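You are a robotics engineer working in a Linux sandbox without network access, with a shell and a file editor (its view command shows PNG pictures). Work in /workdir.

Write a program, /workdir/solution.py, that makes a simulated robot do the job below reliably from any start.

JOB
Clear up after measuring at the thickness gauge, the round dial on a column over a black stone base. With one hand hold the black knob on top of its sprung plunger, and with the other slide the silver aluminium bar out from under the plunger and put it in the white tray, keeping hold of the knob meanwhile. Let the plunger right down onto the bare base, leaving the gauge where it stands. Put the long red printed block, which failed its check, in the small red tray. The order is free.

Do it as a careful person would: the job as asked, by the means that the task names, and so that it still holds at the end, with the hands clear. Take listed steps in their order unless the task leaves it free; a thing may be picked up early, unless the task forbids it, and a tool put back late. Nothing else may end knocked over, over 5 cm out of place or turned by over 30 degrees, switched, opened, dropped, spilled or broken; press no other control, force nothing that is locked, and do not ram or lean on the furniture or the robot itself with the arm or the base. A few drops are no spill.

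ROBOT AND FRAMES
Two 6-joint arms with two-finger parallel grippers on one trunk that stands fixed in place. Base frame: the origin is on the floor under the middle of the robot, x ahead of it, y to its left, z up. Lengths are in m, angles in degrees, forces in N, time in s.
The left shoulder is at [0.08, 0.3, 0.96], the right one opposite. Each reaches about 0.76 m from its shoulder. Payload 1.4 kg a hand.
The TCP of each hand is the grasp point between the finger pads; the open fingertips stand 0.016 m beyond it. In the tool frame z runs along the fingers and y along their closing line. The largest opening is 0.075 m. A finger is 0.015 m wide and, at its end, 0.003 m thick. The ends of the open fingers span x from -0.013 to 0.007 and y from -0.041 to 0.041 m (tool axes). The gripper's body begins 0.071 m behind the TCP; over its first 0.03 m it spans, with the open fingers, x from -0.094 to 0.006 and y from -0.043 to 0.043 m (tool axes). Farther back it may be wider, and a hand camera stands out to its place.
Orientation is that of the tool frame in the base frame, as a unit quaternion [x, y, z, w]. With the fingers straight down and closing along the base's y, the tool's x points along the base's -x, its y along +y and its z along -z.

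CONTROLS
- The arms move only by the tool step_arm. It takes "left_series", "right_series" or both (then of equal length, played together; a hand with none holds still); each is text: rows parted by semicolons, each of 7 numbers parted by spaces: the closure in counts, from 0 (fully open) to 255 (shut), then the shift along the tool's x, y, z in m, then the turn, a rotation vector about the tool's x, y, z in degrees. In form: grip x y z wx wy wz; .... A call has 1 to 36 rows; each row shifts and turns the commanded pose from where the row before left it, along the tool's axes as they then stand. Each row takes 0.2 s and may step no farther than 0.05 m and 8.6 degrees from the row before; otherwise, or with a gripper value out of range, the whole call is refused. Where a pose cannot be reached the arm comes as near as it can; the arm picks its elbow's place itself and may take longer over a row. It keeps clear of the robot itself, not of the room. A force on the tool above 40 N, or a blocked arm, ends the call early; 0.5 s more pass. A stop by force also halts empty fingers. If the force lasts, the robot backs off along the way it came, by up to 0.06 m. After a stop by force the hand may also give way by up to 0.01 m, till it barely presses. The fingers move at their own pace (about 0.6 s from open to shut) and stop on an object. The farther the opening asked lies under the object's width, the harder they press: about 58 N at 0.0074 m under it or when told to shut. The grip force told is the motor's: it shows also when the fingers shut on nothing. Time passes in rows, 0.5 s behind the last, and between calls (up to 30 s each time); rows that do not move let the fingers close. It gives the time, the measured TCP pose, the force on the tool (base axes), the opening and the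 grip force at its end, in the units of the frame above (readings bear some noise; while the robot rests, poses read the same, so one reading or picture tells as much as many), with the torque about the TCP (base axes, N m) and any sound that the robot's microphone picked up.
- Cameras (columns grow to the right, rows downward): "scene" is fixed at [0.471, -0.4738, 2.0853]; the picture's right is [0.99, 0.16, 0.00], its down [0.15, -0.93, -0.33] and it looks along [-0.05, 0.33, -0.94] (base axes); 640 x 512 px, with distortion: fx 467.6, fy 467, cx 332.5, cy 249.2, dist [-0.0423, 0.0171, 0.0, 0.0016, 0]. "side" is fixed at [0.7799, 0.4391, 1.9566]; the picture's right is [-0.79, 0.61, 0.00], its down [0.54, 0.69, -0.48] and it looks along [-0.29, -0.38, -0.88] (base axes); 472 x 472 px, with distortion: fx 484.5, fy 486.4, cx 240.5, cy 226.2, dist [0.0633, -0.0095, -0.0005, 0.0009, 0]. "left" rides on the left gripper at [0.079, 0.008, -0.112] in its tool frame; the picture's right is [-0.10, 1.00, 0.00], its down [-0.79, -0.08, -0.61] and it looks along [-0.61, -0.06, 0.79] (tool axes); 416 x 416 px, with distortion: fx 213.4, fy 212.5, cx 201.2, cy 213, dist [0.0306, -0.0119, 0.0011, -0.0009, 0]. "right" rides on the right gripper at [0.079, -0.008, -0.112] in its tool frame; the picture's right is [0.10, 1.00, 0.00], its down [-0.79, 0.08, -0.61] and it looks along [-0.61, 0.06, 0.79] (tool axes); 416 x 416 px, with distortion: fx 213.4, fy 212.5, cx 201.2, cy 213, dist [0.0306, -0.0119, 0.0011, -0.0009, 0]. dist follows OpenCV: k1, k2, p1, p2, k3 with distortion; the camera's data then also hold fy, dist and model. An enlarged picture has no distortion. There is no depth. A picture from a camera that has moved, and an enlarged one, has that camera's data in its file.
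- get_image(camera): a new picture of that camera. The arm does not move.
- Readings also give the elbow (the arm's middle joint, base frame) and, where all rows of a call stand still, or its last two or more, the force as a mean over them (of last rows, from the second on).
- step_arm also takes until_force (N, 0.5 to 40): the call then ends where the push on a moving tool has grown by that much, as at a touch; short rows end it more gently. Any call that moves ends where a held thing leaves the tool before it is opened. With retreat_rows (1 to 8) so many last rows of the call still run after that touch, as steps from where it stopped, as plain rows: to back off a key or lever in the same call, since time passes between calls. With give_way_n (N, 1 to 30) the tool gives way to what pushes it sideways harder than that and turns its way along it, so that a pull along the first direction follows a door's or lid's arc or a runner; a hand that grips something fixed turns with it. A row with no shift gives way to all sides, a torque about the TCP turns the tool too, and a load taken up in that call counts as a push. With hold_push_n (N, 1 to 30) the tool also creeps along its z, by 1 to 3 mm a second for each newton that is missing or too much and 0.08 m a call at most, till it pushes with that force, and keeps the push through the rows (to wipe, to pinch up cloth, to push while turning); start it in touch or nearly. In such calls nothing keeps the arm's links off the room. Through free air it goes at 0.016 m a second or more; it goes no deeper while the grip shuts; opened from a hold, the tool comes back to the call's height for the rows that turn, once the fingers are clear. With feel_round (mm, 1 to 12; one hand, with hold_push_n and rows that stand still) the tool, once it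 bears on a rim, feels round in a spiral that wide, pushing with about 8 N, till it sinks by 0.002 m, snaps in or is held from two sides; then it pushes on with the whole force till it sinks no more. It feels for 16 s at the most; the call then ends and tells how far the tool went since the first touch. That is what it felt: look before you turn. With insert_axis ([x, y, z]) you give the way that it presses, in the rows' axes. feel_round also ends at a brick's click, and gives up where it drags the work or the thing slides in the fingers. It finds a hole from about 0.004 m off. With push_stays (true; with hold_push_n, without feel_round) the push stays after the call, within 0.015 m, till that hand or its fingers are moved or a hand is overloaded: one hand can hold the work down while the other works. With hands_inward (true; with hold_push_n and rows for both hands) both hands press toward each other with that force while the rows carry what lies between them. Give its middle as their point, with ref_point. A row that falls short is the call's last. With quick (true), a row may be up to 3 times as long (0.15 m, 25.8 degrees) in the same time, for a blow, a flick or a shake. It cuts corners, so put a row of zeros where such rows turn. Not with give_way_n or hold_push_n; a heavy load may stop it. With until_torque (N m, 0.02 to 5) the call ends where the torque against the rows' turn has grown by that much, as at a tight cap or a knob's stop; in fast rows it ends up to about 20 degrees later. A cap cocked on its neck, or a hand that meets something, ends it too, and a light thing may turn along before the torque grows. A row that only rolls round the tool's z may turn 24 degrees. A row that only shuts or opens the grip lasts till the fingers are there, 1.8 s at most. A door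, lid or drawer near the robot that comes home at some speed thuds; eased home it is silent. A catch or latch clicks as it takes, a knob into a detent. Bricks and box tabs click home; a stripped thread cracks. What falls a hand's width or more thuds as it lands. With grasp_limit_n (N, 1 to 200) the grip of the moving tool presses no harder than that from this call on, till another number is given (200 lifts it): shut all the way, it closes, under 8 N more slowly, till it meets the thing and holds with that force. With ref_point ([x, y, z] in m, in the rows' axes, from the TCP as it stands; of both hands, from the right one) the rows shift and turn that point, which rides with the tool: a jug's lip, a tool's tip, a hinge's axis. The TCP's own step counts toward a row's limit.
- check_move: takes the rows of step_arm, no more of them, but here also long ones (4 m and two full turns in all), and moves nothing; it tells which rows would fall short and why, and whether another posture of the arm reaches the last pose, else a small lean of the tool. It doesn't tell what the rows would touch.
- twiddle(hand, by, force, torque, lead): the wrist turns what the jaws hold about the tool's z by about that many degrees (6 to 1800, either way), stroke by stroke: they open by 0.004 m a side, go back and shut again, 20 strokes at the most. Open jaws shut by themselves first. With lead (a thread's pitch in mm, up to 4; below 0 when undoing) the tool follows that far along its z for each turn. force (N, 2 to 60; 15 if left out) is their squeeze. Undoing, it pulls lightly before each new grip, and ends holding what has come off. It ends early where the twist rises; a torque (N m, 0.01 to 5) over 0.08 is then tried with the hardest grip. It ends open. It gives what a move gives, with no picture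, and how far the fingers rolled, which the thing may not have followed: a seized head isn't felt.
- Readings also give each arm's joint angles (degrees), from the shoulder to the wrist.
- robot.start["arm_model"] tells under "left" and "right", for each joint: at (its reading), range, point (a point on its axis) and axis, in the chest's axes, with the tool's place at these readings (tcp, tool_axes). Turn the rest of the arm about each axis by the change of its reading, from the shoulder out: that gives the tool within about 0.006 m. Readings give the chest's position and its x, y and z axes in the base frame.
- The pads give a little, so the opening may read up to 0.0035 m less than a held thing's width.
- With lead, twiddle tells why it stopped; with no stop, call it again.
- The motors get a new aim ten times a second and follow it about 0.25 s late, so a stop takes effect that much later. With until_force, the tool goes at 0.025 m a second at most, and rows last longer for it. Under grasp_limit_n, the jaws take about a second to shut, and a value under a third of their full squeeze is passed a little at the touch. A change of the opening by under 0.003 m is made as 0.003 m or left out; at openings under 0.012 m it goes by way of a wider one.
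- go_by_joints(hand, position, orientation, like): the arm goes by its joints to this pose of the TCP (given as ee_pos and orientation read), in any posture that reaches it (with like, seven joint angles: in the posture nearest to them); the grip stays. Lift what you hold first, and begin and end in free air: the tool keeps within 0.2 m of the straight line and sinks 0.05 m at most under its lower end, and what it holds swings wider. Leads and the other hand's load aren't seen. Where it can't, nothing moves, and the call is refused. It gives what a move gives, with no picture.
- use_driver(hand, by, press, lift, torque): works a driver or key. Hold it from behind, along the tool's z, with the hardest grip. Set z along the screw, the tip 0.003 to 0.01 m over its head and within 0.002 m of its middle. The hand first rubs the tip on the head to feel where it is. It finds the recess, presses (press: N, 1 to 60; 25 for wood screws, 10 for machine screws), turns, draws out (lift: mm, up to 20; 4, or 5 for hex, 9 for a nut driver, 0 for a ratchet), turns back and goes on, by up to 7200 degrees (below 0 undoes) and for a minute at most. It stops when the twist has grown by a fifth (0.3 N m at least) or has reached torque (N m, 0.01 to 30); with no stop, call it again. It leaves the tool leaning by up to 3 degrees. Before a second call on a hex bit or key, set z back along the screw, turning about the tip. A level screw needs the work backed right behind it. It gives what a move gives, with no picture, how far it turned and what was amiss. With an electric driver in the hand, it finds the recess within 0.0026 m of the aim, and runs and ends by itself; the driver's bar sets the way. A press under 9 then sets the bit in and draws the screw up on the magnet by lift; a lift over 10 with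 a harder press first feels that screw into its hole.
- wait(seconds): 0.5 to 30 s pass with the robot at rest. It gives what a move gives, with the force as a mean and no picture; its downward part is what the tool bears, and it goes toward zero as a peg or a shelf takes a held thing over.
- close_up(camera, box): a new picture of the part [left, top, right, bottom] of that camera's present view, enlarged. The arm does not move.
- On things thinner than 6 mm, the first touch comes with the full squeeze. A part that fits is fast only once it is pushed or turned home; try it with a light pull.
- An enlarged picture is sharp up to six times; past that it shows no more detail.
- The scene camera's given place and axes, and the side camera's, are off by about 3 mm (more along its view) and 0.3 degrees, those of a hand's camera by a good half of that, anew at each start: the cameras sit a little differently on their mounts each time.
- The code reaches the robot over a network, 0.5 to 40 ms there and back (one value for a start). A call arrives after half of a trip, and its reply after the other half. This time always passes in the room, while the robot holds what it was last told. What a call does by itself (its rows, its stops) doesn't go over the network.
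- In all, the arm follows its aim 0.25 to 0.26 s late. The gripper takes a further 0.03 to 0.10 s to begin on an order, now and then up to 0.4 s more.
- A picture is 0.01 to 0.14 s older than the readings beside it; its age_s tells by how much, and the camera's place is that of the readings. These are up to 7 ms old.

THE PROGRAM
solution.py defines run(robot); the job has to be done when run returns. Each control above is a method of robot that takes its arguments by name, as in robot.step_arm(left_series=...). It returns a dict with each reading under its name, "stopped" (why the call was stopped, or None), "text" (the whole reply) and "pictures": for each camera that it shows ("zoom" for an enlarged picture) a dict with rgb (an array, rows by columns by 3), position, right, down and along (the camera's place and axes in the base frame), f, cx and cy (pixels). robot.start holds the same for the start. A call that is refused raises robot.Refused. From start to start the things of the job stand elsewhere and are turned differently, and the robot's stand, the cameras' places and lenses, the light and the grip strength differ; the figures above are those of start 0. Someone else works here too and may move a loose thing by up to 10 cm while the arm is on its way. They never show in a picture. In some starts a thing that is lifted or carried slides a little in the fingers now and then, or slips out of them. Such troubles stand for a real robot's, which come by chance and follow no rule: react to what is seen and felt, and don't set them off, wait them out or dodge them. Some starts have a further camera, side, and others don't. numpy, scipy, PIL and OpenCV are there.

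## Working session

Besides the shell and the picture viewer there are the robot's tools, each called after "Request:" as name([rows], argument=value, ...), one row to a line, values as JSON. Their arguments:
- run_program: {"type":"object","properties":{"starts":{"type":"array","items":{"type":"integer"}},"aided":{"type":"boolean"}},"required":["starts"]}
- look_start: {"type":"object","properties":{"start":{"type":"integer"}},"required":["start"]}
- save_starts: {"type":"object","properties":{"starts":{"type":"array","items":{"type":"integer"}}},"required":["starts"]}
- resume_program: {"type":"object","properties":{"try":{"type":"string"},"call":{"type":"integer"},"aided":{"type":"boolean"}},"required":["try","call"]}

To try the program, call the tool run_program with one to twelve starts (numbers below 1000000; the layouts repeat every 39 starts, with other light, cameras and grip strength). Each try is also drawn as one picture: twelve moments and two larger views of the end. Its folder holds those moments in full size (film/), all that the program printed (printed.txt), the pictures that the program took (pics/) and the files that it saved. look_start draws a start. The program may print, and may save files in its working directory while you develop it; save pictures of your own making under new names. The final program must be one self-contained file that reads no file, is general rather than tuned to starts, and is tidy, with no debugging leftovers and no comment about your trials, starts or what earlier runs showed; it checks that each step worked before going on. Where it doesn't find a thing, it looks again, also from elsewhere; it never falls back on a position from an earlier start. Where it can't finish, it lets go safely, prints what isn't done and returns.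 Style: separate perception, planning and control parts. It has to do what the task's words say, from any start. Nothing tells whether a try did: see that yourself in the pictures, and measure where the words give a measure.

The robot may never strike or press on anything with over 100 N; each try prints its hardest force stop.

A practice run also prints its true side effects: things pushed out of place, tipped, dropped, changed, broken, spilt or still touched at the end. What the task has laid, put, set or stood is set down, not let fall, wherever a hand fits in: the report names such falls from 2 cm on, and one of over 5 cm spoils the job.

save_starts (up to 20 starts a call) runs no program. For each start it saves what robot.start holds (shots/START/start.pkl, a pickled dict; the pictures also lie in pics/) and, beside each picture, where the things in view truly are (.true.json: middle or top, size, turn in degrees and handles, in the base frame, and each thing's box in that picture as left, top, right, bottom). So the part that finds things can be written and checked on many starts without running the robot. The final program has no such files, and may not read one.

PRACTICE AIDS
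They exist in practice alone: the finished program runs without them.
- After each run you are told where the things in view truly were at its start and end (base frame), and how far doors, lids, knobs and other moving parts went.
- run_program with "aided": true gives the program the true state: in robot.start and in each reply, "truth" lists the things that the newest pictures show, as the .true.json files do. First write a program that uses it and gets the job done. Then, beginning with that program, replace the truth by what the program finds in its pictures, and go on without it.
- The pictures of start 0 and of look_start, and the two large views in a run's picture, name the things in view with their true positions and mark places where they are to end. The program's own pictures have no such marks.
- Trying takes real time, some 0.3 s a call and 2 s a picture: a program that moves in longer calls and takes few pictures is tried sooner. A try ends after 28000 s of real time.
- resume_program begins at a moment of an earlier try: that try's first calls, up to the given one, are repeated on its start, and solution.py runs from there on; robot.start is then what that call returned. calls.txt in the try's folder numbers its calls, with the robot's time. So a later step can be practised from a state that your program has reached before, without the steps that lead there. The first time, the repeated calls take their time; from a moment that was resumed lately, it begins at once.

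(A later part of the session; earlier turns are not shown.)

```bash
cd /workdir/dev; cat src/45_plans.py
```

```text
# ======================================================================================
# Planning: where to look from, how to take hold and how to set down
# ======================================================================================

HOVER = 0.009                      # of fingers or load over what they are about to go down beside
GRIP_DEPTH = 0.013                 # of the fingertips under a thing's top
KNOB_LIFT, TRAY_LIFT = 0.012, 0.022
KNOB_REACH = 0.0205                # farthest that the knob's middle may lie beyond the TCP and still be held
HANDY, AWKWARD = 6.4, 8            # costs up to which a way of laying a thing down is planned, and kept
LET_GO, EASE_OFF = 0.005, 0.003    # how much wider than a thing the fingers open in a tray, and in a snug one
SNUG = 0.004                       # play under which a thing goes into a tray nose first
PAD_SPAN = 0.027                   # length over which a slanting finger lies against a thing
PIVOT = 0.075                      # from the pads to the point about which the bar turns when they push its end aside
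WALL_GAP = 0.028                   # opening of the fingers that go down round a wall
SKEWS = (0, -10, 10, -20, 20, -30, 30)         # by which the fingers may meet a thing and turn it
COMFORT = np.array([6, 6, 14, 6, 6, 6])        # degrees of room at which a joint costs 1

# tool: the tool's pose in the thing's frame.
Grasp = collections.namedtuple("Grasp", "tool width opening")
# entry, release: the load's poses in the tray's frame as it passes the rim and as it is let go.
# tolerance: what the hand may miss them by, along its heading and across it.
Berth = collections.namedtuple("Berth", "entry release tolerance snug")


def strain(q):
    """Cost of a posture; it grows toward the ends of the joints' ranges."""
    if joint_room(q) < 2.5:
        return np.inf
    return ((COMFORT / (q - JOINT_LOW)) ** 2 + (COMFORT.min() / (JOINT_HIGH - q)) ** 2).sum()


def strain_over(arm, T, shift):
    """The greatest strain on motors or links in a pose and in that pose shifted."""
    return max(strain(model.joints(place)) for model in (arm, Arm(arm.side)) for place in (T, shifted(T, shift)))


def crowding(gap, least=0.002):
    return (0.004 / gap) ** 2 if gap > least else np.inf


def cheapest(options, extra, floor=0.0):
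    """The best of (cost, option) pairs and its whole cost; extra(option) is the part of the
    cost that is slow to work out, and seldom under the floor."""
    best, least = None, np.inf
    for cost, option in sorted(options, key=lambda pair: pair[0]):
        if cost + floor >= least:
            break
        cost += extra(option)
        if cost < least:
            best, least = option, cost
    return best, least


def pinch(rotation, place, tips):
    """The tool with its pads over a place and its lowest fingertip at the given height."""
    lowest = (finger_points(FINGER[:2], 0, 1) @ rotation[2]).min()
    return pose(rotation, (*(place - rotation[:2] @ PAD), tips - lowest))


def viewpoint(arm, point, heading, pitch, space):
    """A posture with the fingers pointing at a point from a safe distance, about as given."""
    straight = (arm.heading_to(point) - heading + 180) % 360 - 180
    options = []
    distances = (0.08, 0.1, 0.13, 0.16, 0.2)
    for back, share, steepness in itertools.product(distances, np.linspace(0, 1, 6), (0, -10, 10, -20)):
        rotation = tool_rotation(heading + share * straight, pitch + share * (50 - pitch) + steepness)
        T = pose(rotation, point - back * rotation[:, 2])
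        options.append((strain_over(arm, T, 0.01 * Z) + 20 * back + share + abs(steepness) / 30, arm.joints(T)))
    hand = hand_spheres(OPEN)
    return cheapest(options, lambda q: crowding(space.clearance(arm, q, hand), 0.035))[0]


def lookouts(arm, space):
    """Postures from which a hand's camera has the bench in view, piece by piece. Until the bench
    is known, the arm stays drawn back."""
    if space.bench is None:
        return [at_rest(swing) for swing in (0, -35, 30)]
    beside = apply(inverse(space.bench), arm.root)[1]
    points = [apply(space.bench, (0.08, beside + arm.mirror * inward, 0.1)) for inward in (0, 0.2, 0.4, -0.2, -0.4)]
    postures = [viewpoint(arm, point, arm.heading_to(point), 75, space) for point in points]
    return [q for q in postures if q is not None]


def gripped(thing, T, grasp):
    """A thing in the tool frame, once the fingers at T have shut on it and squared it up."""
    load = inverse(T) @ thing.pose
    across = load[:3, np.abs(load[1, :2]).argmax()]
    squaring = Rotation.align_vectors([Y], [across * np.sign(across[1])])[0].as_rotvec()
    load = swivel(PAD, 1, np.degrees(squaring)) @ load
    return thing.at(shifted(load, -apply(load @ grasp.tool, PAD)[1] * Y))


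def skewed(tool, width, skew, room):
    """A grasp that meets a thing askew by some degrees, with some room beside the fingers."""
    span = width / np.cos(np.radians(skew)) + PAD_SPAN * abs(np.tan(np.radians(skew)))
    return Grasp(swivel(apply(tool, PAD), skew) @ tool, width, min(span + room, OPEN))


def holds(thing, leaning=False):
    """Tool poses and widths for pinching a lying thing from above, at its middle or toward its
    nearer end. At the farthest reach the fingers take it by the very edge. Of a leaning thing
    they may take the farther end, and less of its height."""
    for heading, pitch in itertools.product((0, 90, 180, 270), range(30, 125, 5)):
        along, across = np.abs(thing.size[:2] @ turn(Z, heading)[:2, :2])
        offsets = [0, 0.27 * along] if along > across and (pitch < 60 or leaning) else [0]
        offsets += [-0.27 * along] if leaning else [along / 2 - 0.007] if pitch < 40 else []
        for offset, depth in itertools.product(offsets, (GRIP_DEPTH, 0.008)[:1 + leaning]) if across < OPEN else ():
            place = -offset * turn(Z, heading)[:2, 0]
            yield pinch(tool_rotation(heading, pitch), place, thing.size[2] - depth), across


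def off_centre(thing, tool):
    """Cost of holding a thing away from its middle; it leaps where little of the pads is on it."""
    offset = np.abs(apply(tool, PAD)[:2])
    return 20 * offset.sum() + 5 * ((thing.size[:2] / 2 - offset).min() < 0.009)


def approach(arm, thing, tool, width, space, skews=SKEWS):
    """The best grasp that leads to a hold, and its cost. That favours a square grasp with room
    beside the fingers, a steep hand and the thing's middle."""
    options = []
    for skew in skews if width < OPEN - 0.02 else (0,):
        for room in (0.026,) if skew else (0.012, 0.026):
            grasp = skewed(tool, width, skew, room)
            options.append((strain_over(arm, thing.pose @ grasp.tool, 0.04 * Z) + (skew / 15) ** 2
                            + 0.008 / (grasp.opening - width), grasp))

    def crowded(grasp):
        stages = [(0, grasp.opening)]
        stages += [] if thing.level else [(0.035, grasp.opening), (0, (grasp.opening + width) / 2), (0, width)]
        return crowding(min(space.clearance(arm, arm.joints(shifted(thing.pose @ grasp.tool, rise * Z)),
                                            hand_spheres(opening, 0.005, 0.004)) for rise, opening in stages))

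    best, cost = cheapest(options, crowded)
    return best, cost + ((heading_and_pitch(tool)[1] - 65) / 45) ** 2 + off_centre(thing, tool)


def beds(kind, tray):
    """The ways in which a thing lies in the middle of a tray with play all round: (yaw, play)."""
    yaws = np.arange(0, 360, 3)
    plays = np.array([(tray.size[:2] / 2 - TRAY_WALL - np.abs(turn(Z, yaw)[:2, :2]) @ kind.size[:2] / 2).min()
                      for yaw in yaws])
    return [(yaw, play) for yaw, play in zip(yaws, plays) if play > 0.62 * plays.max()]


def berths(load, tray):
    """Ways to lower the load, whose pose is that in the tool frame, to the floor of a tray. A snug
    fit is entered nose first and on a slant, so that the nose finds the wall."""
    by_ends = abs(load.pose[1, 0]) > 0.7
    for yaw, play in beds(load, tray):
        if play > SNUG:
            tilts, slant, tolerance = range(-20, 21, 5), 0, (min(play / 3, 0.003),) * 2
        elif by_ends:
            tilts, slant, tolerance = (0,), 0, (0.002, play / 3)
        else:
            tilts, slant, tolerance = (-12, 12), 1, (0.0017, 0.0013)
        for tilt in tilts:
            lying = load.at(pose(turn(Z, yaw) @ turn(Y, tilt)))
            nose = slant * np.sign(tilt) * turn(Z, yaw)[:, 0]
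            centred = shifted(lying.pose, (*-lying.middle[:2], -lying.corners()[:, 2].min()))
            yield Berth(shifted(centred, tray.size[2] * Z - 0.0025 * nose),
                        shifted(centred, TRAY_FLOOR * Z + 0.007 * nose), tolerance, play <= SNUG)


def placement(arm, load, width, tray, space, near=None):
    """The best berth in which the load is let go as low as the fingers can follow, and its cost."""
    to_tool, options = inverse(load.pose), []
    for berth in berths(load, tray):
        T = tray.pose @ berth.release @ to_tool
        way_in = difference(T, tray.pose @ berth.entry @ to_tool)[0] + 2 * HOVER * Z
        fall = load.at(berth.release).middle[2] - TRAY_FLOOR - load.size[2] / 2
        cost = (strain_over(arm, T, way_in) + fall / 0.008 + (0.0008 / min(berth.tolerance)) ** 2
                + (min(heading_and_pitch(T)[1] - 55, 0) / 30) ** 2)
        options.append((cost + (0 if near is None else apart(T, near)[1] / 15), berth))
    hand = hand_spheres(width + LET_GO, 0.003, 0.005)

    def rise(berth):
        spheres = carried(tray.pose @ berth.release @ to_tool, hand)
        return next((height for height in np.arange(0, 0.017, 0.001)
                     if space.gaps(spheres + (0, 0, height, 0)).min() > 0.0025), np.inf)

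    def extra(berth):
        if space.link_gap(arm.link_spheres(arm.joints(tray.pose @ berth.release @ to_tool))) < 0.005:
            return np.inf
        height = rise(berth)
        tail = load.at(berth.release).corners()[:, 2].max() - load.size[2] + height
        return height / 0.008 + (max(tail - tray.size[2] + 0.002, 0) / 0.002 if berth.snug else 0)

    best, cost = cheapest(options, extra)
    return best and best._replace(release=shifted(best.release, rise(best) * Z)), cost


def free_spots(thing, space, origin):
    """Poses on the bench near the origin that keep a thing apart from all others."""
    beside = apply(inverse(space.bench), origin)[1]
    for x, y in itertools.product((0.06, 0.09, 0.13), beside + np.linspace(-0.25, 0.25, 11)):
        spot = space.bench @ pose(place=(x, y, 0))
        if all(other.distance(spot[None, :3, 3])[0] > thing.size[0] / 2 + 0.02 for other in space.things):
            yield from (spot @ pose(turn(Z, yaw)) for yaw in range(0, 360, 15))


def stopover(arm, load, tray, space, origin):
    """The tool's pose for setting its load down on the bench, near the origin, and its cost. If
    there is a tray, the load has to lie so that it can be taken anew in a way that serves for that."""
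    suited = [(tool, width) for tool, width in (holds(load) if tray else ())
              if placement(arm, load.at(inverse(tool)), width, tray, space)[1] < HANDY]
    if tray and not suited:
        return None, np.inf
    hand = hand_spheres(OPEN, padding=0.004)
    leanings = {tilt: load.at(pose()).tipped(Y, tilt).pose @ inverse(load.pose) for tilt in (0, -8, 8, -16, 16)}
    options = [(strain_over(arm, spot @ tool, 0.03 * Z) + 4 * np.linalg.norm(spot[:2, 3] - origin[:2]) + abs(tilt) / 4,
                (spot, spot @ tool)) for spot in free_spots(load, space, origin) for tilt, tool in leanings.items()]

    def extra(option):
        spot, T = option
        if space.clearance(arm, arm.joints(T), hand) < 0.003:
            return np.inf
        return min((approach(arm, load.at(spot), *hold, space, (0,))[1] for hold in suited), default=0)

    best, cost = cheapest(options, extra, 2.5)
    return best and best[1], cost


def grasps(arm, thing, space):
    """All ways of taking a lying thing: their cost, the grasp, and the thing in the tool frame."""
    for tool, width in holds(thing, not thing.level):
        grasp, cost = approach(arm, thing, tool, width, space)
        if grasp:
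            yield cost, grasp, thing.at(inverse(tool))


def choose_grasp(arm, thing, tray, space, near=None):
    """The best grasp that also serves to lay the thing in the tray; failing that, the best one
    that serves for a stopover; or None."""
    options = [(cost + (0 if near is None else apart(thing.pose @ grasp.tool, near)[1] / 15), (grasp, load))
               for cost, grasp, load in grasps(arm, thing, space)]

    def direct(option):
        cost = placement(arm, option[1], option[0].width, tray, space)[1]
        return cost if cost < HANDY else np.inf

    best, least = cheapest(options, direct)
    for cost, (grasp, load) in sorted(options, key=lambda pair: pair[0])[:3]:
        if least > cost + AWKWARD and stopover(arm, load, tray, space, thing.middle)[1] < np.inf:
            return grasp
    return best and best[0]


def knob_pose(arm, plunger, rotation):
    """The pose of the tool, turned as given, for holding the knob, and its cost. It stays as far
    short of the knob as the arm needs for working the plunger; at worst the links are stretched out."""
    knob = apply(plunger.pose, KNOB_HEIGHT * Z)
    options = [(short / 0.004 + (short / 0.008) ** 4, pose(rotation, knob - rotation @ (PAD / 2 + short * Z)))
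               for short in np.arange(0, KNOB_REACH + 0.01, 0.001)]

    def effort(T):
        places = [shifted(T, rise * Z) for rise in (-BAR.size[2], 0, KNOB_LIFT)]
        motors, links = (max(strain(model.joints(place)) for place in places) for model in (arm, Arm(arm.side)))
        return max(motors, min(links, AWKWARD))

    return cheapest(options, effort)


def knob_grasp(arm, plunger, space):
    """The best pose of the tool for holding the knob, and its cost. At the farthest reach the
    hand points upward and takes the knob with the fingertips."""
    options, hand = [], hand_spheres(OPEN)
    for swing, pitch in [*itertools.product((0, -15, 15, -30, 30), (15, 5, 25, -5)), (0, -21)]:
        T, cost = knob_pose(arm, plunger, tool_rotation(arm.heading_to(plunger.middle) + swing, pitch))
        options.append((cost + abs(swing) / 60 + abs(pitch - 15) / 60, T))
    return cheapest(options, lambda T: crowding(space.clearance(arm, arm.joints(T), hand) / 4))


def last_rest(bar, gauge, way):
    """The shift that draws the bar this way as far as the gauge's base still bears it, or None
    if it is about there."""
    bounds = gauge.size[:2] / 2 - 0.012
    wanted = apply(inverse(gauge.pose), bar.middle + 0.1 * way)
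    shift = apply(gauge.pose, (*np.clip(wanted[:2], -bounds, bounds), wanted[2])) - bar.middle
    return shift if np.linalg.norm(shift) > 0.012 else None


def way_off(arm, T, bar, plunger, space):
    """The shifts that draw the held bar clear of the plunger, and then away. They lead back along
    the hand's heading, or as far aside as there is room for where that keeps the bar over the bench."""
    options, hand = [], hand_spheres(bar.size[1])
    for angle in range(-60, 61, 10):
        way = turn(Z, angle) @ np.cross(Z, T[:3, 1])
        length = max(((plunger.middle - bar.corners()) @ way).max(), 0) + 0.016
        shifts = np.array([length * way + 0.004 * Z, 0.024 * way + 0.012 * Z])
        from_edge = apply(inverse(space.bench), bar.middle + shifts.sum(0))[0]
        options.append((abs(angle) / 25 + max(0.035 - from_edge, 0) / 0.01, shifts))

    def extra(shifts):
        stops = [arm.joints(shifted(T, shift)) for shift in (shifts[0] / 2, shifts[0], shifts.sum(0))]
        return max(strain(q) / 4 + crowding(space.clearance(arm, q, hand)) for q in stops)

    best, _ = cheapest(options, extra)
    return options[len(options) // 2][1] if best is None else best


def swept(arm, bar, T):
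    """The tool's pose and the bar, once open fingers that meet its end askew have swung aside and
    turned it into line with them."""
    along = bar.pose[:3, 0] * np.sign(bar.pose[:3, 0] @ T[:3, 2])
    pivot, aside = apply(T, PAD) + PIVOT * along, PIVOT * along @ T[:3, 1]
    if abs(aside) < 0.01:
        return T, bar
    T = swivel(arm.root, np.degrees(aside / np.linalg.norm(pivot - arm.root))) @ T
    return T, bar.at(swivel(pivot, -np.degrees(np.arcsin(along @ T[:3, 1]))) @ bar.pose)


def end_grasp(arm, bar, gauge, space):
    """A grasp of the bar from its nearer end, and its cost. Where the arm cannot line up with the
    bar, it is askew. The grasp that is kept for the tray is as far in as there is room for."""
    end = np.sign((arm.root - bar.middle) @ bar.pose[:3, 0])
    heading = 90 + 90 * end
    swing = np.clip((arm.heading_to(bar.middle) - yaw_of(bar.pose) - heading + 180) % 360 - 180, -42, 42)
    care = 1.0 if (bar.middle - gauge.middle) @ bar.pose[:3, 0] * end > 0.025 else 0.3
    options, insets = [], np.arange(0.012, 0.05, 0.004)
    for pitch, inset, share in itertools.product(range(8, 52, 2), insets, (0, 0.4, 0.7, 0.85, 1)):
        tool = pinch(tool_rotation(heading, pitch), np.array([end * (bar.size[0] / 2 - inset), 0]), 0.005)
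        grasp = skewed(tool, bar.size[1], share * swing, 0.02)
        T = bar.pose @ grasp.tool
        poise = 25 * (0.05 - inset) + min((pitch - 39) ** 2 / 64, abs(pitch - 39) / 8)
        options.append((strain_over(arm, T, 0.05 * np.cross(Z, T[:3, 1])) + 8 * share + care * poise, grasp))

    def extra(grasp):
        T, hand = bar.pose @ grasp.tool, hand_spheres(grasp.opening, 0.005)
        beside = (hand[:, 3] == 0) & (apply(grasp.tool, hand[:, :3])[:, 2] < bar.size[2])
        gaps = [space.gaps(carried(backed(place, way), hand[~beside])).min()
                for place in (T, swept(arm, bar, T)[0]) for way in (0, 0.03, 0.06)]
        return 4 * crowding(min(gaps)) + crowding(space.clearance(arm, arm.joints(T), hand)) / 10

    return cheapest(options, extra)


def extraction(arm, bar, gauge, space):
    """The cost of taking the bar off the gauge, its last grasp, and the bar in the tool frame."""
    total = 0.0
    for _ in range(2):
        grasp, cost = end_grasp(arm, bar, gauge, space)
        if grasp is None:
            return np.inf, None, None
        T, bar = swept(arm, bar, bar.pose @ grasp.tool)
        load, total = gripped(bar, T, grasp), total + cost
        shift = last_rest(load.at(T @ load.pose), gauge, np.cross(Z, T[:3, 1]))
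        if shift is None:
            break
        bar = load.at(shifted(T, shift) @ load.pose)
    return total, grasp, load


# ======================================================================================
# Planning: bringing a tray within reach
# ======================================================================================

def in_place(T, home):
    """Whether a tray has gone so little from its place that it may be left there."""
    distance, angle = apart(T, home)
    return distance < 0.042 and angle < 25


def tray_gaps(tray, space):
    """How far a tray is from the bench's front edge, and from each other thing."""
    points = apply(tray.pose, along_outline(*tray.size[:2] / 2, 0.005, 0.01, 0.01)[:, :3])
    from_edge = apply(inverse(space.bench), points)[:, 0]
    return np.min([from_edge, *(thing.distance(points) for thing in space.things)], axis=1)


def slides_freely(tray, goal, space):
    """Whether a tray stays on the bench and apart from other things on its way to the goal."""
    space = Space([thing for thing in space.things if not is_over(thing, tray)], space.bench)
    least = np.minimum(tray_gaps(tray, space), 0.01) - 0.001
    stops = [tray.at(between(tray.pose, goal, share)) for share in np.linspace(0, 1, 9)]
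    return all((tray_gaps(stop, space) > least).all() for stop in stops)


def needs_lifting(tray, goal, space):
    """Whether a tray has far to go, and something is in its way."""
    return apart(tray.pose, goal)[0] > 0.17 and not slides_freely(tray, goal, space)


def wall_holds(tray, firm):
    """Tool poses for pinching a wall of a tray from above, some way in from its nearer end, with
    their costs. A firm hold is a deep one."""
    bites = [(0.036, 0.012)] + ([] if firm else [(0.024, 0.007), (0.028, 0.007)])
    for heading, side in itertools.product((0, 90, 180, 270), (-1, 1)):
        rotation = turn(Z, heading)[:2, :2]
        along, across = np.abs(tray.size[:2] @ rotation) / 2
        for pitch, (inset, depth) in itertools.product((27, 30, *range(33, 90, 6)), bites):
            place = rotation @ (inset - along, side * (across - TRAY_WALL / 2))
            tool = pinch(tool_rotation(heading, pitch), place, tray.size[2] - depth)
            yield 0.014 / depth + ((pitch - 65) / 45) ** 2, tool


def wall_grasp(arm, tray, goal, space):
    """The best grasp of a wall for moving a tray to the goal, and its cost."""
    options, hand, crowded = [], hand_spheres(WALL_GAP, 0.003, 0.003), space.including(tray)
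    for cost, tool in wall_holds(tray, needs_lifting(tray, goal, space)):
        cost += strain_over(arm, goal @ tool, 0.03 * Z)
        for skew in (0, -15, 15, -30, 30) if cost < np.inf else ():
            first = swivel(apply(tool, PAD), skew) @ tool
            options.append((cost + strain_over(arm, tray.pose @ first, 0.03 * Z) + (skew / 25) ** 2, (first, tool)))

    def extra(option):
        first, last = arm.joints(tray.pose @ option[0]), arm.joints(goal @ option[1])
        return crowding(crowded.clearance(arm, first, hand)) + crowding(space.clearance(arm, last, hand))

    best, cost = cheapest(options, extra)
    return best and Grasp(best[0], TRAY_WALL, WALL_GAP), cost


def near_places(arm, tray, home, space):
    """Poses near its home to which a tray can be slid toward an arm, with their costs."""
    for distance, bearing, spin in itertools.product((0.02, 0.035, 0.08, 0.11, 0.14), (0, -25, 25), range(-44, 45, 11)):
        way = -turn(Z, arm.heading_to(home[:3, 3]) + bearing)[:, 0]
        T = shifted(swivel(home[:3, 3], spin) @ home, distance * way)
        if slides_freely(tray, T, space):
            yield 3 * distance + abs(spin) / 200 + 3 * (not in_place(T, home)), T


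def home_places(arm, tray, home, space):
    """The home of a tray and poses that are well within its place, with their costs."""
    yield 0, home
    for cost, T in near_places(arm, tray.at(home), home, space):
        if in_place(between(home, T, 2), home):
            yield 2 + cost, T


def far_places(arm, tray, home, space):
    """Free poses on the bench, all round an arm, to which a tray can be carried, with their costs."""
    inward = -turn(Z, arm.heading_to(home[:3, 3]))[:, 0]
    for swing, distance in itertools.product(range(-60, 61, 5), np.arange(0.1, 0.31, 0.04)):
        moved = tray.at(swivel(arm.root, swing) @ shifted(home, distance * inward))
        depth = apply(inverse(space.bench), moved.corners())[:, 0].max()
        if tray_gaps(moved, space).min() > 0.03 and depth < WORK_STRIP - 0.02:
            yield 3 * apart(moved.pose, home)[0], moved.pose


def serving(places, arm, tray, home, loads, space):
    """Adds to the cost of each place for a tray that of laying one of the loads, as grasps() gives
    them, in it there. A tray that its load fills has to stay in place: it could not be moved back."""
    snug = beds(loads[0][2], tray)[0][1] < SNUG
    for cost, T in places(arm, tray, home, space):
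        if in_place(T, home) or not snug:
            there = space.including(tray.at(T))
            laying = [(taking, placement(arm, load, grasp.width, tray.at(T), there)[1])
                      for taking, grasp, load in loads]
            yield cost + min((sum(pair) for pair in laying if pair[1] < HANDY), default=np.inf), T
```

```bash
cd /workdir/dev; sed -n 1,400p src/60_job.py
```

```text
# ======================================================================================
# Control: the skills
# ======================================================================================

FIRM_GRIP, LIGHT_GRIP = 40, 20     # N


class Worker:
    """What one hand can do with the help of the eyes."""

    def __init__(self, hand, eyes):
        self.hand, self.eyes = hand, eyes
        self.mate = None           # the worker of the other hand
        self.width = None          # of what it holds
        self.knob = None           # while it holds the knob: its pose with the plunger right down
        self.baffled = False       # whether its last look found nothing

    # ---- getting about

    def space(self, *ignored):
        return Space(self.eyes.others(*ignored), self.eyes.bench, self.eyes.rig.other(self.hand).spheres())

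    def travel(self, q):
        """Goes to a posture clear of everything; with a load, as low as it can."""
        hand = self.hand
        if joint_room(q) < 0:
            raise Setback(f"the {hand.side} arm does not reach that far")
        way = (hand.arm, hand.joints, q, hand.shape(), self.space())
        if hand.load:
            hand.move(low_path(*way) or find_path(*way, 0.012) or any_path(*way), CARRY)
            self.check_load()
        else:
            hand.move(any_path(*way), TRAVEL)

    def withdraw(self):
        hand, space = self.hand, self.space()
        if space.clearance(hand.arm, hand.joints, hand.shape()) < (0.008 if hand.load else 0.02):
            hand.move(way_out(hand.arm, hand.joints, hand.shape(), space), SLOW)

    def depart(self, shift):
        """Glides away from a place by a shift or, if the arm cannot, by some other way out."""
        hand = self.hand
        path = straight_path(hand.arm, hand.joints, shifted(hand.pose, shift))
        hand.move(path or way_out(hand.arm, hand.joints, hand.shape(), self.space()), SLOW)

    def park(self, swing=-30):
        self.withdraw()
        self.travel(at_rest(swing))

    # ---- looking

    def locate(self, kind):
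        """Finds a thing from above; if need be with the arms out of the way, or with the hands'
        own cameras."""
        if self.eyes.confirm(kind):
            return
        if self.hand.load:
            self.eyes.rig.wait(1.5)
            if self.eyes.find(kind):
                return
            self.stop_over(None)
        crew = [worker for worker in (self, self.mate) if worker.knob is None and not worker.hand.load]
        for swing in (0, -40, 25):
            for worker in crew:
                with contextlib.suppress(Setback):
                    worker.park(swing)
            if self.eyes.find(kind):
                return
        if not any(worker.scout(kind) for worker in crew):
            raise Lost(f"the {kind.name} is not to be seen")

    def scout(self, kind):
        """Whether the hand's camera finds a thing from one of its lookouts, and again from close by."""
        hand, eyes = self.hand, self.eyes
        hand.open()
        for q in lookouts(hand.arm, self.space(kind)):
            with contextlib.suppress(Setback):
                self.travel(q)
                if eyes.search(kind, hand.side):
                    point = eyes[kind].middle
                    return bool(self.view(point, hand.arm.heading_to(point), 55, kind, spread=0.008))
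            eyes.doubt(kind)
        self.park()
        return False

    def inspect(self, kind):
        """Looks from close by for a thing that may have fallen, or been knocked aside."""
        eyes, point = self.eyes, self.eyes[kind].middle
        near = [other for other in eyes.others(PLUNGER, BLOCK, BAR) if other.distance(point[None])[0] < 0.06]
        q = viewpoint(self.hand.arm, point, self.hand.arm.heading_to(point), 75, self.space())
        if q is None:
            return False
        self.hand.open()
        self.travel(q)
        for other in near:
            eyes.look(self.hand, other, spread=0.003)
        return eyes.look_round(self.hand, kind, 0.021, SURE) or eyes.look_round(self.hand, kind, 0.054, SURE)

    def trace(self, kind):
        """Finds the block or the bar, which may lie on or in another thing, or lean against it."""
        eyes = self.eyes
        if eyes.knows(kind) and not eyes.trusts(kind) and self.inspect(kind):
            return
        if not (eyes.trusts(kind) and eyes.bearers(kind)):
            self.locate(kind)
            if eyes.bearers(kind) and not self.inspect(kind):
                raise Setback(f"the {kind.name} is not to be made out")

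    def look(self, *kinds, spread=0.002):
        """Gives those of the things that the hand's camera finds; the first has to be among them.
        If one look after another fails, it is the calibration that has been led astray."""
        seen = self.eyes.look(self.hand, *kinds, spread=spread)
        if not seen:
            if self.baffled:
                self.hand.calibration.unlearn()
            self.eyes.rig.wait(2)
            seen = self.eyes.look(self.hand, *kinds, spread=spread + 0.003)
        self.baffled = not seen
        if not seen:
            self.eyes.doubt(kinds[0])
            raise Setback(f"the {kinds[0].name} is not where it was")
        return seen

    def view(self, point, heading, pitch, *kinds, spread=0.003):
        """Looks at things from a distance."""
        self.travel(viewpoint(self.hand.arm, point, heading, pitch, self.space()))
        return self.look(*kinds, spread=spread)

    def align(self, wanted, tolerances, *kinds):
        """Looks and corrects until the hand is seen to be at the pose that wanted() gives."""
        hand = self.hand
        for _ in range(6):
            goal = wanted()
            weights = strictness(goal, *tolerances)
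            if max(np.divide(apart(hand.pose, goal), (CREEP, 3))) > 1:
                hand.creep(goal, weights, 0)
            hand.settle(goal, 1.3 * weights)
            self.look(*kinds, spread=0.001)
            if hand.miss(wanted(), weights) <= 1:
                return
        if hand.miss(wanted(), weights) > 2:
            raise Setback(f"the {hand.side} hand does not line up with the {kinds[0].name}")

    def descend(self, corners, tolerances, near_enough):
        """Creeps down through some poses. Where the hand stays above its way, it ends over the
        last pose if it is near enough to that, and else goes back up."""
        hand, corners, sag = self.hand, [self.hand.pose, *corners], self.hand.sag
        stops = [between(a, b, share) for a, b in zip(corners, corners[1:])
                 for share in np.linspace(0, 1, max(round(apart(a, b)[0] / CREEP), 1) + 1)[1:]]
        end = stops[-1]
        for stop in stops:
            hand.creep(stop, strictness(stop, *tolerances, 0.003), 1)
            if hand.pose[2, 3] > stop[2, 3] + 0.005:
                hand.relax(sag)
                if hand.pose[2, 3] > end[2, 3] + near_enough:
                    hand.glide(corners[0])
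                    raise Setback(f"something is in the way of the {hand.side} hand")
                end = shifted(end, (hand.pose[2, 3] - end[2, 3]) * Z)
                break
        hand.settle(end, strictness(end, *tolerances, 0.003), 1)

    # ---- picking and placing

    def take(self, kind, grasp, force=FIRM_GRIP):
        hand = self.hand
        hand.shut(force)
        if not hand.grips(grasp.width):
            self.eyes.doubt(kind)
            raise Setback(f"the {kind.name} is not squarely between the fingers")
        hand.load, self.width = gripped(self.eyes[kind], hand.pose, grasp), grasp.width
        self.eyes.forget(kind)

    def check_load(self):
        if not self.hand.grips(self.width):
            raise Setback(f"the {self.hand.load.name} has slipped out of the fingers")

    def fallen(self):
        """The load as it comes to lie if it leaves the fingers now."""
        held = self.hand.held
        return held.resting() if len(held.walls) else next(resting_places(held, self.eyes.others(held), 0))

    def let_go(self, room):
        self.check_load()
        self.eyes.keep(self.fallen())
        self.hand.open(self.width + room)

    def reach_down(self, grasp, *scene):
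        """Brings the open fingers down round the last of these things, which lies in the first."""
        hand, eyes, kind = self.hand, self.eyes, scene[-1]
        above = GRIP_DEPTH + HOVER + max(BENCH + brim(scene[0]) - apply(eyes[kind].pose, eyes[kind].size * Z)[2], 0)
        across = np.clip((grasp.opening - grasp.width) / 6, 0.0008, 0.002)

        def over(height):
            T = eyes[kind].pose @ grasp.tool
            return shifted(T, height * (Z - T[2, 1] * T[:3, 1]))

        hand.open(grasp.opening)
        self.travel(hand.arm.joints(over(above + HOVER / 2)))
        self.look(*scene)
        self.align(lambda: over(above), (0.003, across, 0.003), *scene)
        self.descend([over(0)], (0.003, 1.5 * across), 0.006)

    def pick(self, kind, tray):
        """Takes a lying thing, in a way that serves for the tray."""
        hand, eyes = self.hand, self.eyes

        def choose(near=None):
            grasp = choose_grasp(hand.arm, eyes[kind], eyes[tray], self.space(kind), near)
            if grasp is None:
                raise OutOfReach(f"the {kind.name} or the {tray.name} is out of reach")
            return grasp

        scene = eyes.bearers(kind) + [kind]
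        if scene[0].name != tray.name:
            self.locate(tray)
        first = choose()
        hand.open()
        if kind not in self.view(eyes[kind].middle, *heading_and_pitch(eyes[kind].pose @ first.tool), *scene):
            eyes.doubt(kind)
            raise Setback(f"the {kind.name} is not where it was")
        if scene[0].name != tray.name and not eyes.confirm(tray):
            raise Setback(f"the {tray.name} is not where it was")
        grasp = choose(near=eyes[kind].pose @ first.tool)
        self.reach_down(grasp, *scene)
        self.take(kind, grasp)
        if scene[0].name == GAUGE.name:
            self.withdraw()
        else:
            self.depart((brim(scene[0]) + 0.008) * Z)

    def clear_rim(self, tray):
        """Raises a load that has slipped and hangs so low that it may have pushed the tray."""
        droop = BENCH + tray.size[2] + HOVER - self.hand.held.corners()[:, 2].min()
        if droop > HOVER / 3:
            self.eyes.handled.add(tray.name)
            self.depart((droop + HOVER / 2) * Z)

    def carry_over(self, tray, T):
        """Brings the load over a tray; if that has gone, the hand goes back to clear the view."""
        hand, eyes, start, stood = self.hand, self.eyes, self.hand.pose, self.eyes[tray].pose
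        self.travel(hand.arm.joints(T))
        with contextlib.suppress(Setback):
            self.look(tray, spread=0.003)
        self.clear_rim(tray)
        if apart(eyes[tray].pose, stood)[0] > 0.025:
            eyes.doubt(tray)
        if not eyes.trusts(tray):
            self.travel(hand.arm.joints(shifted(start, max(hand.pose[2, 3] - start[2, 3], 0) * Z)))
            raise Setback(f"the {tray.name} is not where it was")

    def lay(self, tray):
        """Lays the load in a tray; False if it is not held in a way that serves for that."""
        hand, eyes, kind = self.hand, self.eyes, self.hand.load

        def plan(near=None):
            berth, cost = placement(hand.arm, hand.load, self.width, eyes[tray], self.space(), near)
            return berth if cost < (AWKWARD if near is None else 2 * AWKWARD) else None

        def tool(load_pose, height=0.0):
            return shifted(eyes[tray].pose @ load_pose @ inverse(hand.load.pose), height * Z)

        berth = plan()
        if berth:
            self.carry_over(tray, tool(berth.entry, 1.6 * HOVER))
            berth = plan(near=tool(berth.release))
        if berth is None:
            return False
        self.align(lambda: tool(berth.entry, HOVER), (*berth.tolerance, 0.003), tray)
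        self.check_load()
        self.descend([tool(berth.entry), tool(berth.release)], 1.3 * np.array(berth.tolerance), 0.01)
        if berth.snug and hand.pose[2, 3] < tool(berth.release)[2, 3] - 0.002:
            self.lift_to(tool(berth.release)[2, 3])
        self.let_go(EASE_OFF if berth.snug else LET_GO)
        eyes.doubt(kind)
        (self.work_free_of if berth.snug else self.rise_from)(tray)
        return True

    def lift_to(self, height):
        T = self.hand.pose
        self.hand.creep(shifted(T, (height - T[2, 3]) * Z), strictness(T, 0.003, 0.002, 0.002), 2)

    def work_free_of(self, tray):
        """Rises from a snug tray. If the fingers are wedged in it, it is set down again; they
        close on what lies in it, and let that go from higher up."""
        hand, low = self.hand, self.hand.pose
        self.rise_from(tray)
        for height in (0.008, 0.012, 0.016):
            if not self.eyes.hangs_on(hand, tray, low):
                return
            hand.creep(low, strictness(low, 0.003, 0.003, 0.002), 2)
            hand.shut(LIGHT_GRIP)
            self.lift_to(low[2, 3] + height)
            hand.open(self.width + EASE_OFF)
            self.rise_from(tray)

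    def rise_from(self, tray):
        hand = self.hand
        clear = max(BENCH + tray.size[2], hand.pose[2, 3] - 0.004) + 0.025
        hand.creep(shifted(hand.pose, 0.012 * Z), strictness(hand.pose, 0.003, 0.002, 0.005), 0)
        for _ in range(3):
            self.depart((clear - hand.pose[2, 3]) * Z)
            if hand.pose[2, 3] > clear - 0.01:
                return

    def stop_over(self, tray):
        """Sets the load down on the bench; given a tray, so that it can be taken anew for that."""
        hand = self.hand
        T, _ = stopover(hand.arm, hand.load, tray and self.eyes[tray], self.space(), hand.held.middle)
        if T is None:
            raise OutOfReach(f"there is no good place for the {hand.load.name}")
        self.travel(hand.arm.joints(shifted(T, 0.025 * Z)))
        hand.creep(shifted(T, -0.003 * Z), strictness(T, 0.004, 0.004, 0.003), 1)
        self.let_go(0.02)
        self.withdraw()

    def put(self, kind, tray):
        """One go at getting a thing into a tray, from wherever it is now."""
        hand, eyes, stopovers = self.hand, self.eyes, 0
        for _ in range(4):
            if hand.load:
                self.locate(tray)
            if not hand.load:
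                self.trace(kind)
                if eyes.knows(tray) and lies_in(eyes[kind], eyes[tray]):
                    return
                self.pick(kind, tray)
            if self.lay(tray):
                self.look(tray, spread=0.003)
                if eyes.look_round(hand, kind, 0.021, CERTAIN) and lies_in(eyes[kind], eyes[tray]):
                    return
                eyes.doubt(kind)
            elif stopovers < 2:
                self.stop_over(tray)
                stopovers += 1
            else:
                raise OutOfReach(f"the {tray.name} is too far off")
        raise Setback(f"the {kind.name} does not lie in the {tray.name}")

    def lift_tray_to(self, T):
        """Carries the tray, level, to over a pose of the tool; held up on the way, it goes back."""
        hand, arm = self.hand, self.hand.arm
        path = level_path(arm, *(arm.joints(shifted(end, TRAY_LIFT * Z)) for end in (hand.pose, T)),
                          hand.shape(), self.space())
        path = path and [hand.joints, *path]
        try:
            hand.move(path, CARRY)
        except Setback:
            if path and hand.grips(self.width):
                reached = np.abs(np.array(path) - hand.joints).max(1).argmin()
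                hand.move([hand.joints, *path[reached::-1]], CARRY)
            raise
        self.check_load()

    def move_tray(self, tray, offset):
        """Pinches a wall of a tray and slides it to a pose, given in the frame of its home; round
        what is in the way, it is carried."""
        hand, eyes = self.hand, self.eyes

        def goal():
            return eyes.home(tray) @ offset

        def choose():
            grasp, _ = wall_grasp(hand.arm, eyes[tray], goal(), self.space(tray))
            if grasp is None:
                raise Setback(f"the {tray.name} is out of reach")
            return grasp

        heading, pitch = heading_and_pitch(eyes[tray].pose @ choose().tool)
        hand.open()
        self.withdraw()
        self.view(eyes[tray].middle, heading, pitch, tray)
        grasp = choose()
        self.reach_down(grasp, tray)
        stood = eyes[tray]
        contents = [thing for thing in eyes.others(tray) if is_over(thing, stood)]
        place = goal()
        eyes.handled.add(tray.name)
        lifted = needs_lifting(stood, place, self.space(tray))
        self.take(tray, grasp, FIRM_GRIP if lifted else LIGHT_GRIP)
        try:
            eyes.forget(*contents)
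            T = shifted(place @ inverse(hand.held.pose) @ hand.pose, 0.001 * Z)
            if lifted:
                self.lift_tray_to(T)
            hand.creep(T, strictness(T, 0.003, 0.003, 0.002), 3)
        finally:
            eyes.keep(self.fallen())
            eyes.keep(*(thing.at(eyes[tray].pose @ inverse(stood.pose) @ thing.pose) for thing in contents))
            hand.open(WALL_GAP - 0.008)
        self.rise_from(tray)
        self.look(tray, spread=0.004)
        if max(np.divide(apart(eyes[tray].pose, place), (0.015, 10))) > 1:
            raise Setback(f"the {tray.name} has not come along")

    # ---- the knob

    def choose_grip(self):
        grip, _ = knob_grasp(self.hand.arm, self.eyes[PLUNGER], self.space(PLUNGER))
        if grip is None:
            raise Setback("the knob is out of reach")
```

```bash
cd /workdir/dev; sed -n 400,740p src/60_job.py
```

```text
            raise Setback("the knob is out of reach")
        return grip

    def spheres_at_knob(self):
        return self.hand.arm.spheres(self.hand.arm.joints(self.choose_grip()), hand_spheres(KNOB_WIDTH))

    def hold_knob(self):
        hand, eyes, grip = self.hand, self.eyes, self.choose_grip()

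        def knob(back=0.0):
            T, _ = knob_pose(hand.arm, eyes[PLUNGER], grip[:3, :3])
            if T is None:
                raise Setback("the knob is out of reach")
            return shifted(T, -back * T[:3, 2])

        hand.open()
        self.withdraw()
        self.view(eyes[GAUGE].middle + 0.02 * Z, heading_and_pitch(grip)[0], 42, *eyes.gauge_parts())
        self.travel(hand.arm.joints(knob(0.045)))
        self.look(GAUGE, PLUNGER)
        hand.glide(knob())
        self.look(GAUGE, PLUNGER)
        self.align(knob, (0.003, 0.001, 0.002), GAUGE, PLUNGER)
        if apply(inverse(hand.pose) @ eyes[PLUNGER].pose, KNOB_HEIGHT * Z)[2] > KNOB_REACH:
            raise Setback("the fingertips do not get round the knob")
        hand.shut(LIGHT_GRIP)
        if not hand.grips(KNOB_WIDTH):
            raise Setback("the knob is not between the fingers")
        self.knob = shifted(hand.pose, (BENCH + STONE - eyes[PLUNGER].pose[2, 3]) * Z)

    def move_plunger(self, height):
        """Moves the plunger's foot toward a height over the base; gives the height that it got to."""
        hand, goal = self.hand, shifted(self.knob, height * Z)
        self.check_knob()
        hand.creep(goal, strictness(goal, 0.002, 0.0015, 0.002), 3)
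        self.check_knob()
        reached = hand.pose[2, 3] - self.knob[2, 3]
        self.eyes.keep(plunger_on(self.eyes[GAUGE].pose, reached))
        return reached

    def check_knob(self):
        if not self.hand.grips(KNOB_WIDTH):
            raise Setback("the knob has slipped out of the fingers")

    def plunger_rest(self):
        """The height over the base of what lies under the plunger."""
        under = apply(self.eyes[GAUGE].pose, [(PLUNGER_X, 0, STONE + 0.01)])
        return BAR.size[2] if self.eyes.knows(BAR) and self.eyes[BAR].distance(under)[0] < 0.003 else 0.0

    def lower_plunger(self):
        """Lowers the plunger until it bears on what is under it, lets go, and gives the height
        that it is then seen at."""
        rest = self.plunger_rest()
        for beyond in (0.005, 0.01):
            if self.move_plunger(rest - beyond) > rest - beyond + 0.0025:
                break
        self.leave_knob()
        self.look(GAUGE, PLUNGER, spread=0.003)
        return self.eyes[PLUNGER].pose[2, 3] - BENCH - STONE

    def leave_knob(self):
        self.hand.open()
        self.knob = None
        self.eyes.keep(plunger_on(self.eyes[GAUGE].pose, self.plunger_rest()))
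        self.depart(-0.05 * self.hand.pose[:3, 2])

    # ---- the bar on the gauge

    def choose_end(self):
        grasp, _ = end_grasp(self.hand.arm, self.eyes[BAR], self.eyes[GAUGE], self.space(BAR))
        if grasp is None:
            raise Setback("the bar is out of reach")
        return grasp

    def reach_for_bar(self):
        """Brings the open fingers round the end of the bar; gives the grasp."""
        hand, eyes = self.hand, self.eyes
        T = eyes[BAR].pose @ self.choose_end().tool
        hand.open()
        self.view(T[:3, 3], *heading_and_pitch(T), GAUGE, BAR, PLUNGER)
        grasp = self.choose_end()
        hand.open(grasp.opening)
        self.travel(hand.arm.joints(shifted(backed(eyes[BAR].pose @ grasp.tool, 0.035), 0.008 * Z)))
        return self.close_in()

    def close_in(self):
        hand, eyes = self.hand, self.eyes
        self.look(GAUGE, BAR, PLUNGER)
        grasp = self.choose_end()
        if grasp.opening > hand.opening + 0.003:
            hand.open(grasp.opening)
        self.align(lambda: eyes[BAR].pose @ grasp.tool, (0.002, 0.0015, 0.002), GAUGE, BAR, PLUNGER)
        return grasp

    def take_end(self, grasp):
        """Turns the bar into line with the open fingers, takes it and sees how it sits in them."""
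        hand, eyes = self.hand, self.eyes
        T, bar = swept(hand.arm, eyes[BAR], hand.pose)
        if bar is not eyes[BAR]:
            eyes.keep(bar)
            hand.creep(T, strictness(T, 0.002, 0.003, 0.002), 2)
        self.take(BAR, grasp)
        eyes.look(hand, GAUGE, PLUNGER)

    def slide_bar_out(self, grasp):
        """Draws the bar as far as the base bears it, takes it anew nearer to its middle and draws
        it clear of the plunger."""
        hand, eyes = self.hand, self.eyes
        self.take_end(grasp)
        shift = last_rest(hand.held, eyes[GAUGE], np.cross(Z, hand.pose[:3, 1]))
        if shift is not None:
            hand.creep(shifted(hand.pose, shift + 0.002 * Z), strictness(hand.pose, 0.003, 0.002, 0.002), 2)
            self.let_go(0.02)
            self.take_end(self.close_in())
        drawing, leaving = way_off(hand.arm, hand.pose, hand.held, eyes[PLUNGER], self.space())
        hand.creep(shifted(hand.pose, drawing), strictness(hand.pose, 0.003, 0.002, 0.002), 0)
        self.depart(leaving)

    # ---- after a setback

    def recover(self):
        """Opens fingers that have lost what they held, and gets clear of things."""
        hand = self.hand
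        if self.knob is not None:
            if not hand.grips(KNOB_WIDTH):
                self.leave_knob()
            return
        if hand.closure == 255 and not (hand.load and hand.grips(self.width)):
            if hand.load:
                self.eyes.keep(self.fallen())
                self.eyes.doubt(hand.load)
            hand.open(hand.opening + 0.025)
        self.withdraw()

    def stand_down(self):
        """Gently gives up whatever the hand still holds."""
        if self.knob is not None:
            self.lower_plunger()
        elif self.hand.load:
            self.stop_over(None)


# ======================================================================================
# The job
# ======================================================================================

class Job:
    def __init__(self, robot):
        self.rig = Rig(robot)
        self.eyes = Eyes(self.rig)
        self.workers = left, right = [Worker(hand, self.eyes) for hand in self.rig.hands.values()]
        left.mate, right.mate = right, left

    def persist(self, step, *arguments, tries=5):
        """Carries out a step, anew after whatever cuts it short. Gives the last reason if all tries
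        fail, or if a thing stays lost."""
        reasons = []
        while len(reasons) < tries and sum(isinstance(reason, Lost) for reason in reasons) < 3:
            try:
                step(*arguments)
                return None
            except Exception as setback:
                reasons.append(setback)
            for worker in self.workers:
                with contextlib.suppress(Setback):
                    worker.recover()
        return reasons[-1]

    def nearest(self, *kinds):
        """The worker that has the shortest reach to all of these things."""
        places = [self.eyes[kind].middle for kind in kinds if self.eyes.knows(kind)]
        return min(self.workers, key=lambda worker: max(
            (np.linalg.norm(place - worker.hand.arm.root) for place in places), default=0))

    def survey(self):
        """Draws the arms back and finds the gauge, and with it the bench; notes the other things."""
        for hand in self.rig.hands.values():
            hand.move([hand.joints, at_rest(hand.joints[0])], TRAVEL)
        self.workers[-1].locate(GAUGE)
        self.eyes.bench = self.eyes[GAUGE].pose @ pose(place=-GAUGE.size[0] / 2 * X)
        for kind in (RED_TRAY, BLOCK, WHITE_TRAY):
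            self.eyes.find(kind)

    def mover(self, tray, goal):
        """The free worker for which it is easiest to move a tray to a pose, and the cost."""
        free = [worker for worker in self.workers if worker.knob is None]
        return cheapest([(0, worker) for worker in free],
                        lambda worker: wall_grasp(worker.hand.arm, self.eyes[tray], goal, worker.space(tray))[1])

    def bring(self, tray, goal):
        worker, _ = self.mover(tray, goal)
        if worker is None:
            raise Setback(f"the {tray.name} is out of reach")
        worker.move_tray(tray, inverse(self.eyes.home(tray)) @ goal)
        worker.park()

    def fetch(self, tray, arm, loads, space, hindrance=lambda tray: 0):
        """Has a tray brought to where an arm can lay one of the loads in it."""
        for places in (near_places, far_places):
            options = serving(places, arm, self.eyes[tray], self.eyes.home(tray), loads, space)
            goal, _ = cheapest(options, lambda T: hindrance(tray.at(T)) + self.mover(tray, T)[1] / 4, 1.5)
            if goal is not None:
                return self.bring(tray, goal)
        raise Setback(f"the {tray.name} cannot be brought within reach")

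    def stow(self, worker, kind, tray):
        """One go at getting a thing into its tray, which is brought nearer if it has to be."""
        try:
            worker.put(kind, tray)
        except OutOfReach:
            worker.stand_down()
            loads = sorted(grasps(worker.hand.arm, self.eyes[kind], worker.space(kind)), key=lambda way: way[0])
            if not loads:
                raise Setback(f"the {kind.name} is out of reach") from None
            self.fetch(tray, worker.hand.arm, loads[:24], worker.space(tray))
            worker.put(kind, tray)

    def astray(self, tray):
        """Whether a tray that a hand may have moved is seen from above to be out of place."""
        if tray.name not in self.eyes.handled:
            return False
        for worker in self.workers:
            worker.stand_down()
            worker.park()
        self.eyes.doubt(tray)
        self.nearest(tray).locate(tray)
        return not in_place(self.eyes[tray].pose, self.eyes.home(tray))

    def put_back(self, tray):
        if not self.astray(tray):
            return
        worker, home = self.nearest(tray), self.eyes.home(tray)
        options = home_places(worker.hand.arm, self.eyes[tray], home, worker.space(tray))
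        goal, _ = cheapest(options, lambda T: self.mover(tray, T)[1], 1.5)
        self.bring(tray, home if goal is None else goal)
        if self.astray(tray):
            raise Setback(f"the {tray.name} is not back in its place")

    def clear_block(self):
        """One go at getting the block into its tray, which cannot be moved back once that fills it."""
        self.persist(self.put_back, RED_TRAY, tries=2)
        busy = [worker for worker in self.workers if worker.hand.load]
        self.stow(busy[0] if busy else self.nearest(BLOCK, RED_TRAY), BLOCK, RED_TRAY)

    def ready_tray(self, holder, puller):
        """Sees to it that the bar, as it comes off the gauge, can be laid in the white tray, past
        the arm that holds the knob."""
        arm, eyes = puller.hand.arm, self.eyes
        tray, rest = eyes[WHITE_TRAY], Space(eyes.others(BAR, WHITE_TRAY), eyes.bench, holder.spheres_at_knob())

        def drawing(tray):
            return extraction(arm, eyes[BAR], eyes[GAUGE], rest.including(tray))

        cost, grasp, load = drawing(tray)
        farther = tray.at(shifted(tray.pose, 0.012 * turn(Z, arm.heading_to(tray.middle))[:, 0]))
        if grasp and placement(arm, load, grasp.width, farther, rest.including(farther))[1] > HANDY:
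            self.fetch(WHITE_TRAY, arm, [(0, grasp, load)], rest, lambda tray: drawing(tray)[0] - cost)

    def cast(self):
        """Who holds the knob, and who takes the bar."""
        def cost(pair):
            holder, puller = pair
            return (knob_grasp(holder.hand.arm, self.eyes[PLUNGER], holder.space(PLUNGER))[1]
                    + AWKWARD * (puller is not self.nearest(WHITE_TRAY))
                    + end_grasp(puller.hand.arm, self.eyes[BAR], self.eyes[GAUGE], puller.space(BAR))[1])

        pair, _ = cheapest([(0, pair) for pair in itertools.permutations(self.workers)], cost)
        if pair is None:
            raise Setback("the hands cannot reach both the knob and the bar")
        return pair

    def clear_gauge(self, holder, puller):
        """One go at getting the bar into its tray while the knob is held."""
        eyes = self.eyes
        if holder.knob is None:
            if not puller.hand.load:
                puller.park()
            puller.locate(WHITE_TRAY)
            if holder.plunger_rest():
                holder.locate(GAUGE)
                self.ready_tray(holder, puller)
            holder.hold_knob()
        if not puller.hand.load:
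            puller.trace(BAR)
        if BAR in eyes.gauge_parts():
            grasp = puller.reach_for_bar()
            if holder.move_plunger(BAR.size[2] + KNOB_LIFT) < BAR.size[2] + KNOB_LIFT / 3:
                raise Setback("the plunger does not come up")
            puller.slide_bar_out(grasp)
        self.stow(puller, BAR, WHITE_TRAY)

    def finish_gauge(self, holder):
        if holder.knob is None:
            holder.hold_knob()
        if holder.lower_plunger() > 0.005:
            raise Setback("the plunger is not down on the base")

    def report(self, what, setback):
        if setback:
            print(f"Not done: {what}, because {setback}.")
        return not setback

    def release_all(self):
        for worker in sorted(self.workers, key=lambda worker: worker.knob is not None):
            self.report(f"freeing the {worker.hand.side} hand", self.persist(worker.stand_down))

    def work(self):
        if not self.report("anything", self.persist(self.survey, tries=2)):
            return
        self.report("putting the block in the red tray", self.persist(self.clear_block, tries=10))
        self.release_all()
        try:
            holder, puller = self.cast()
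        except Setback as setback:
            self.report("clearing the gauge", setback)
            return
        if self.report("putting the bar in the white tray", self.persist(self.clear_gauge, holder, puller, tries=10)):
            self.persist(puller.park)
            self.report("lowering the plunger", self.persist(self.finish_gauge, holder, tries=2))

    def run(self):
        try:
            self.work()
        finally:
            self.release_all()
            self.report("putting the white tray back", self.persist(self.put_back, WHITE_TRAY, tries=6))
            for worker in self.workers:
                self.report(f"drawing back the {worker.hand.side} arm", self.persist(worker.park))


def run(robot):
    Job(robot).run()
```

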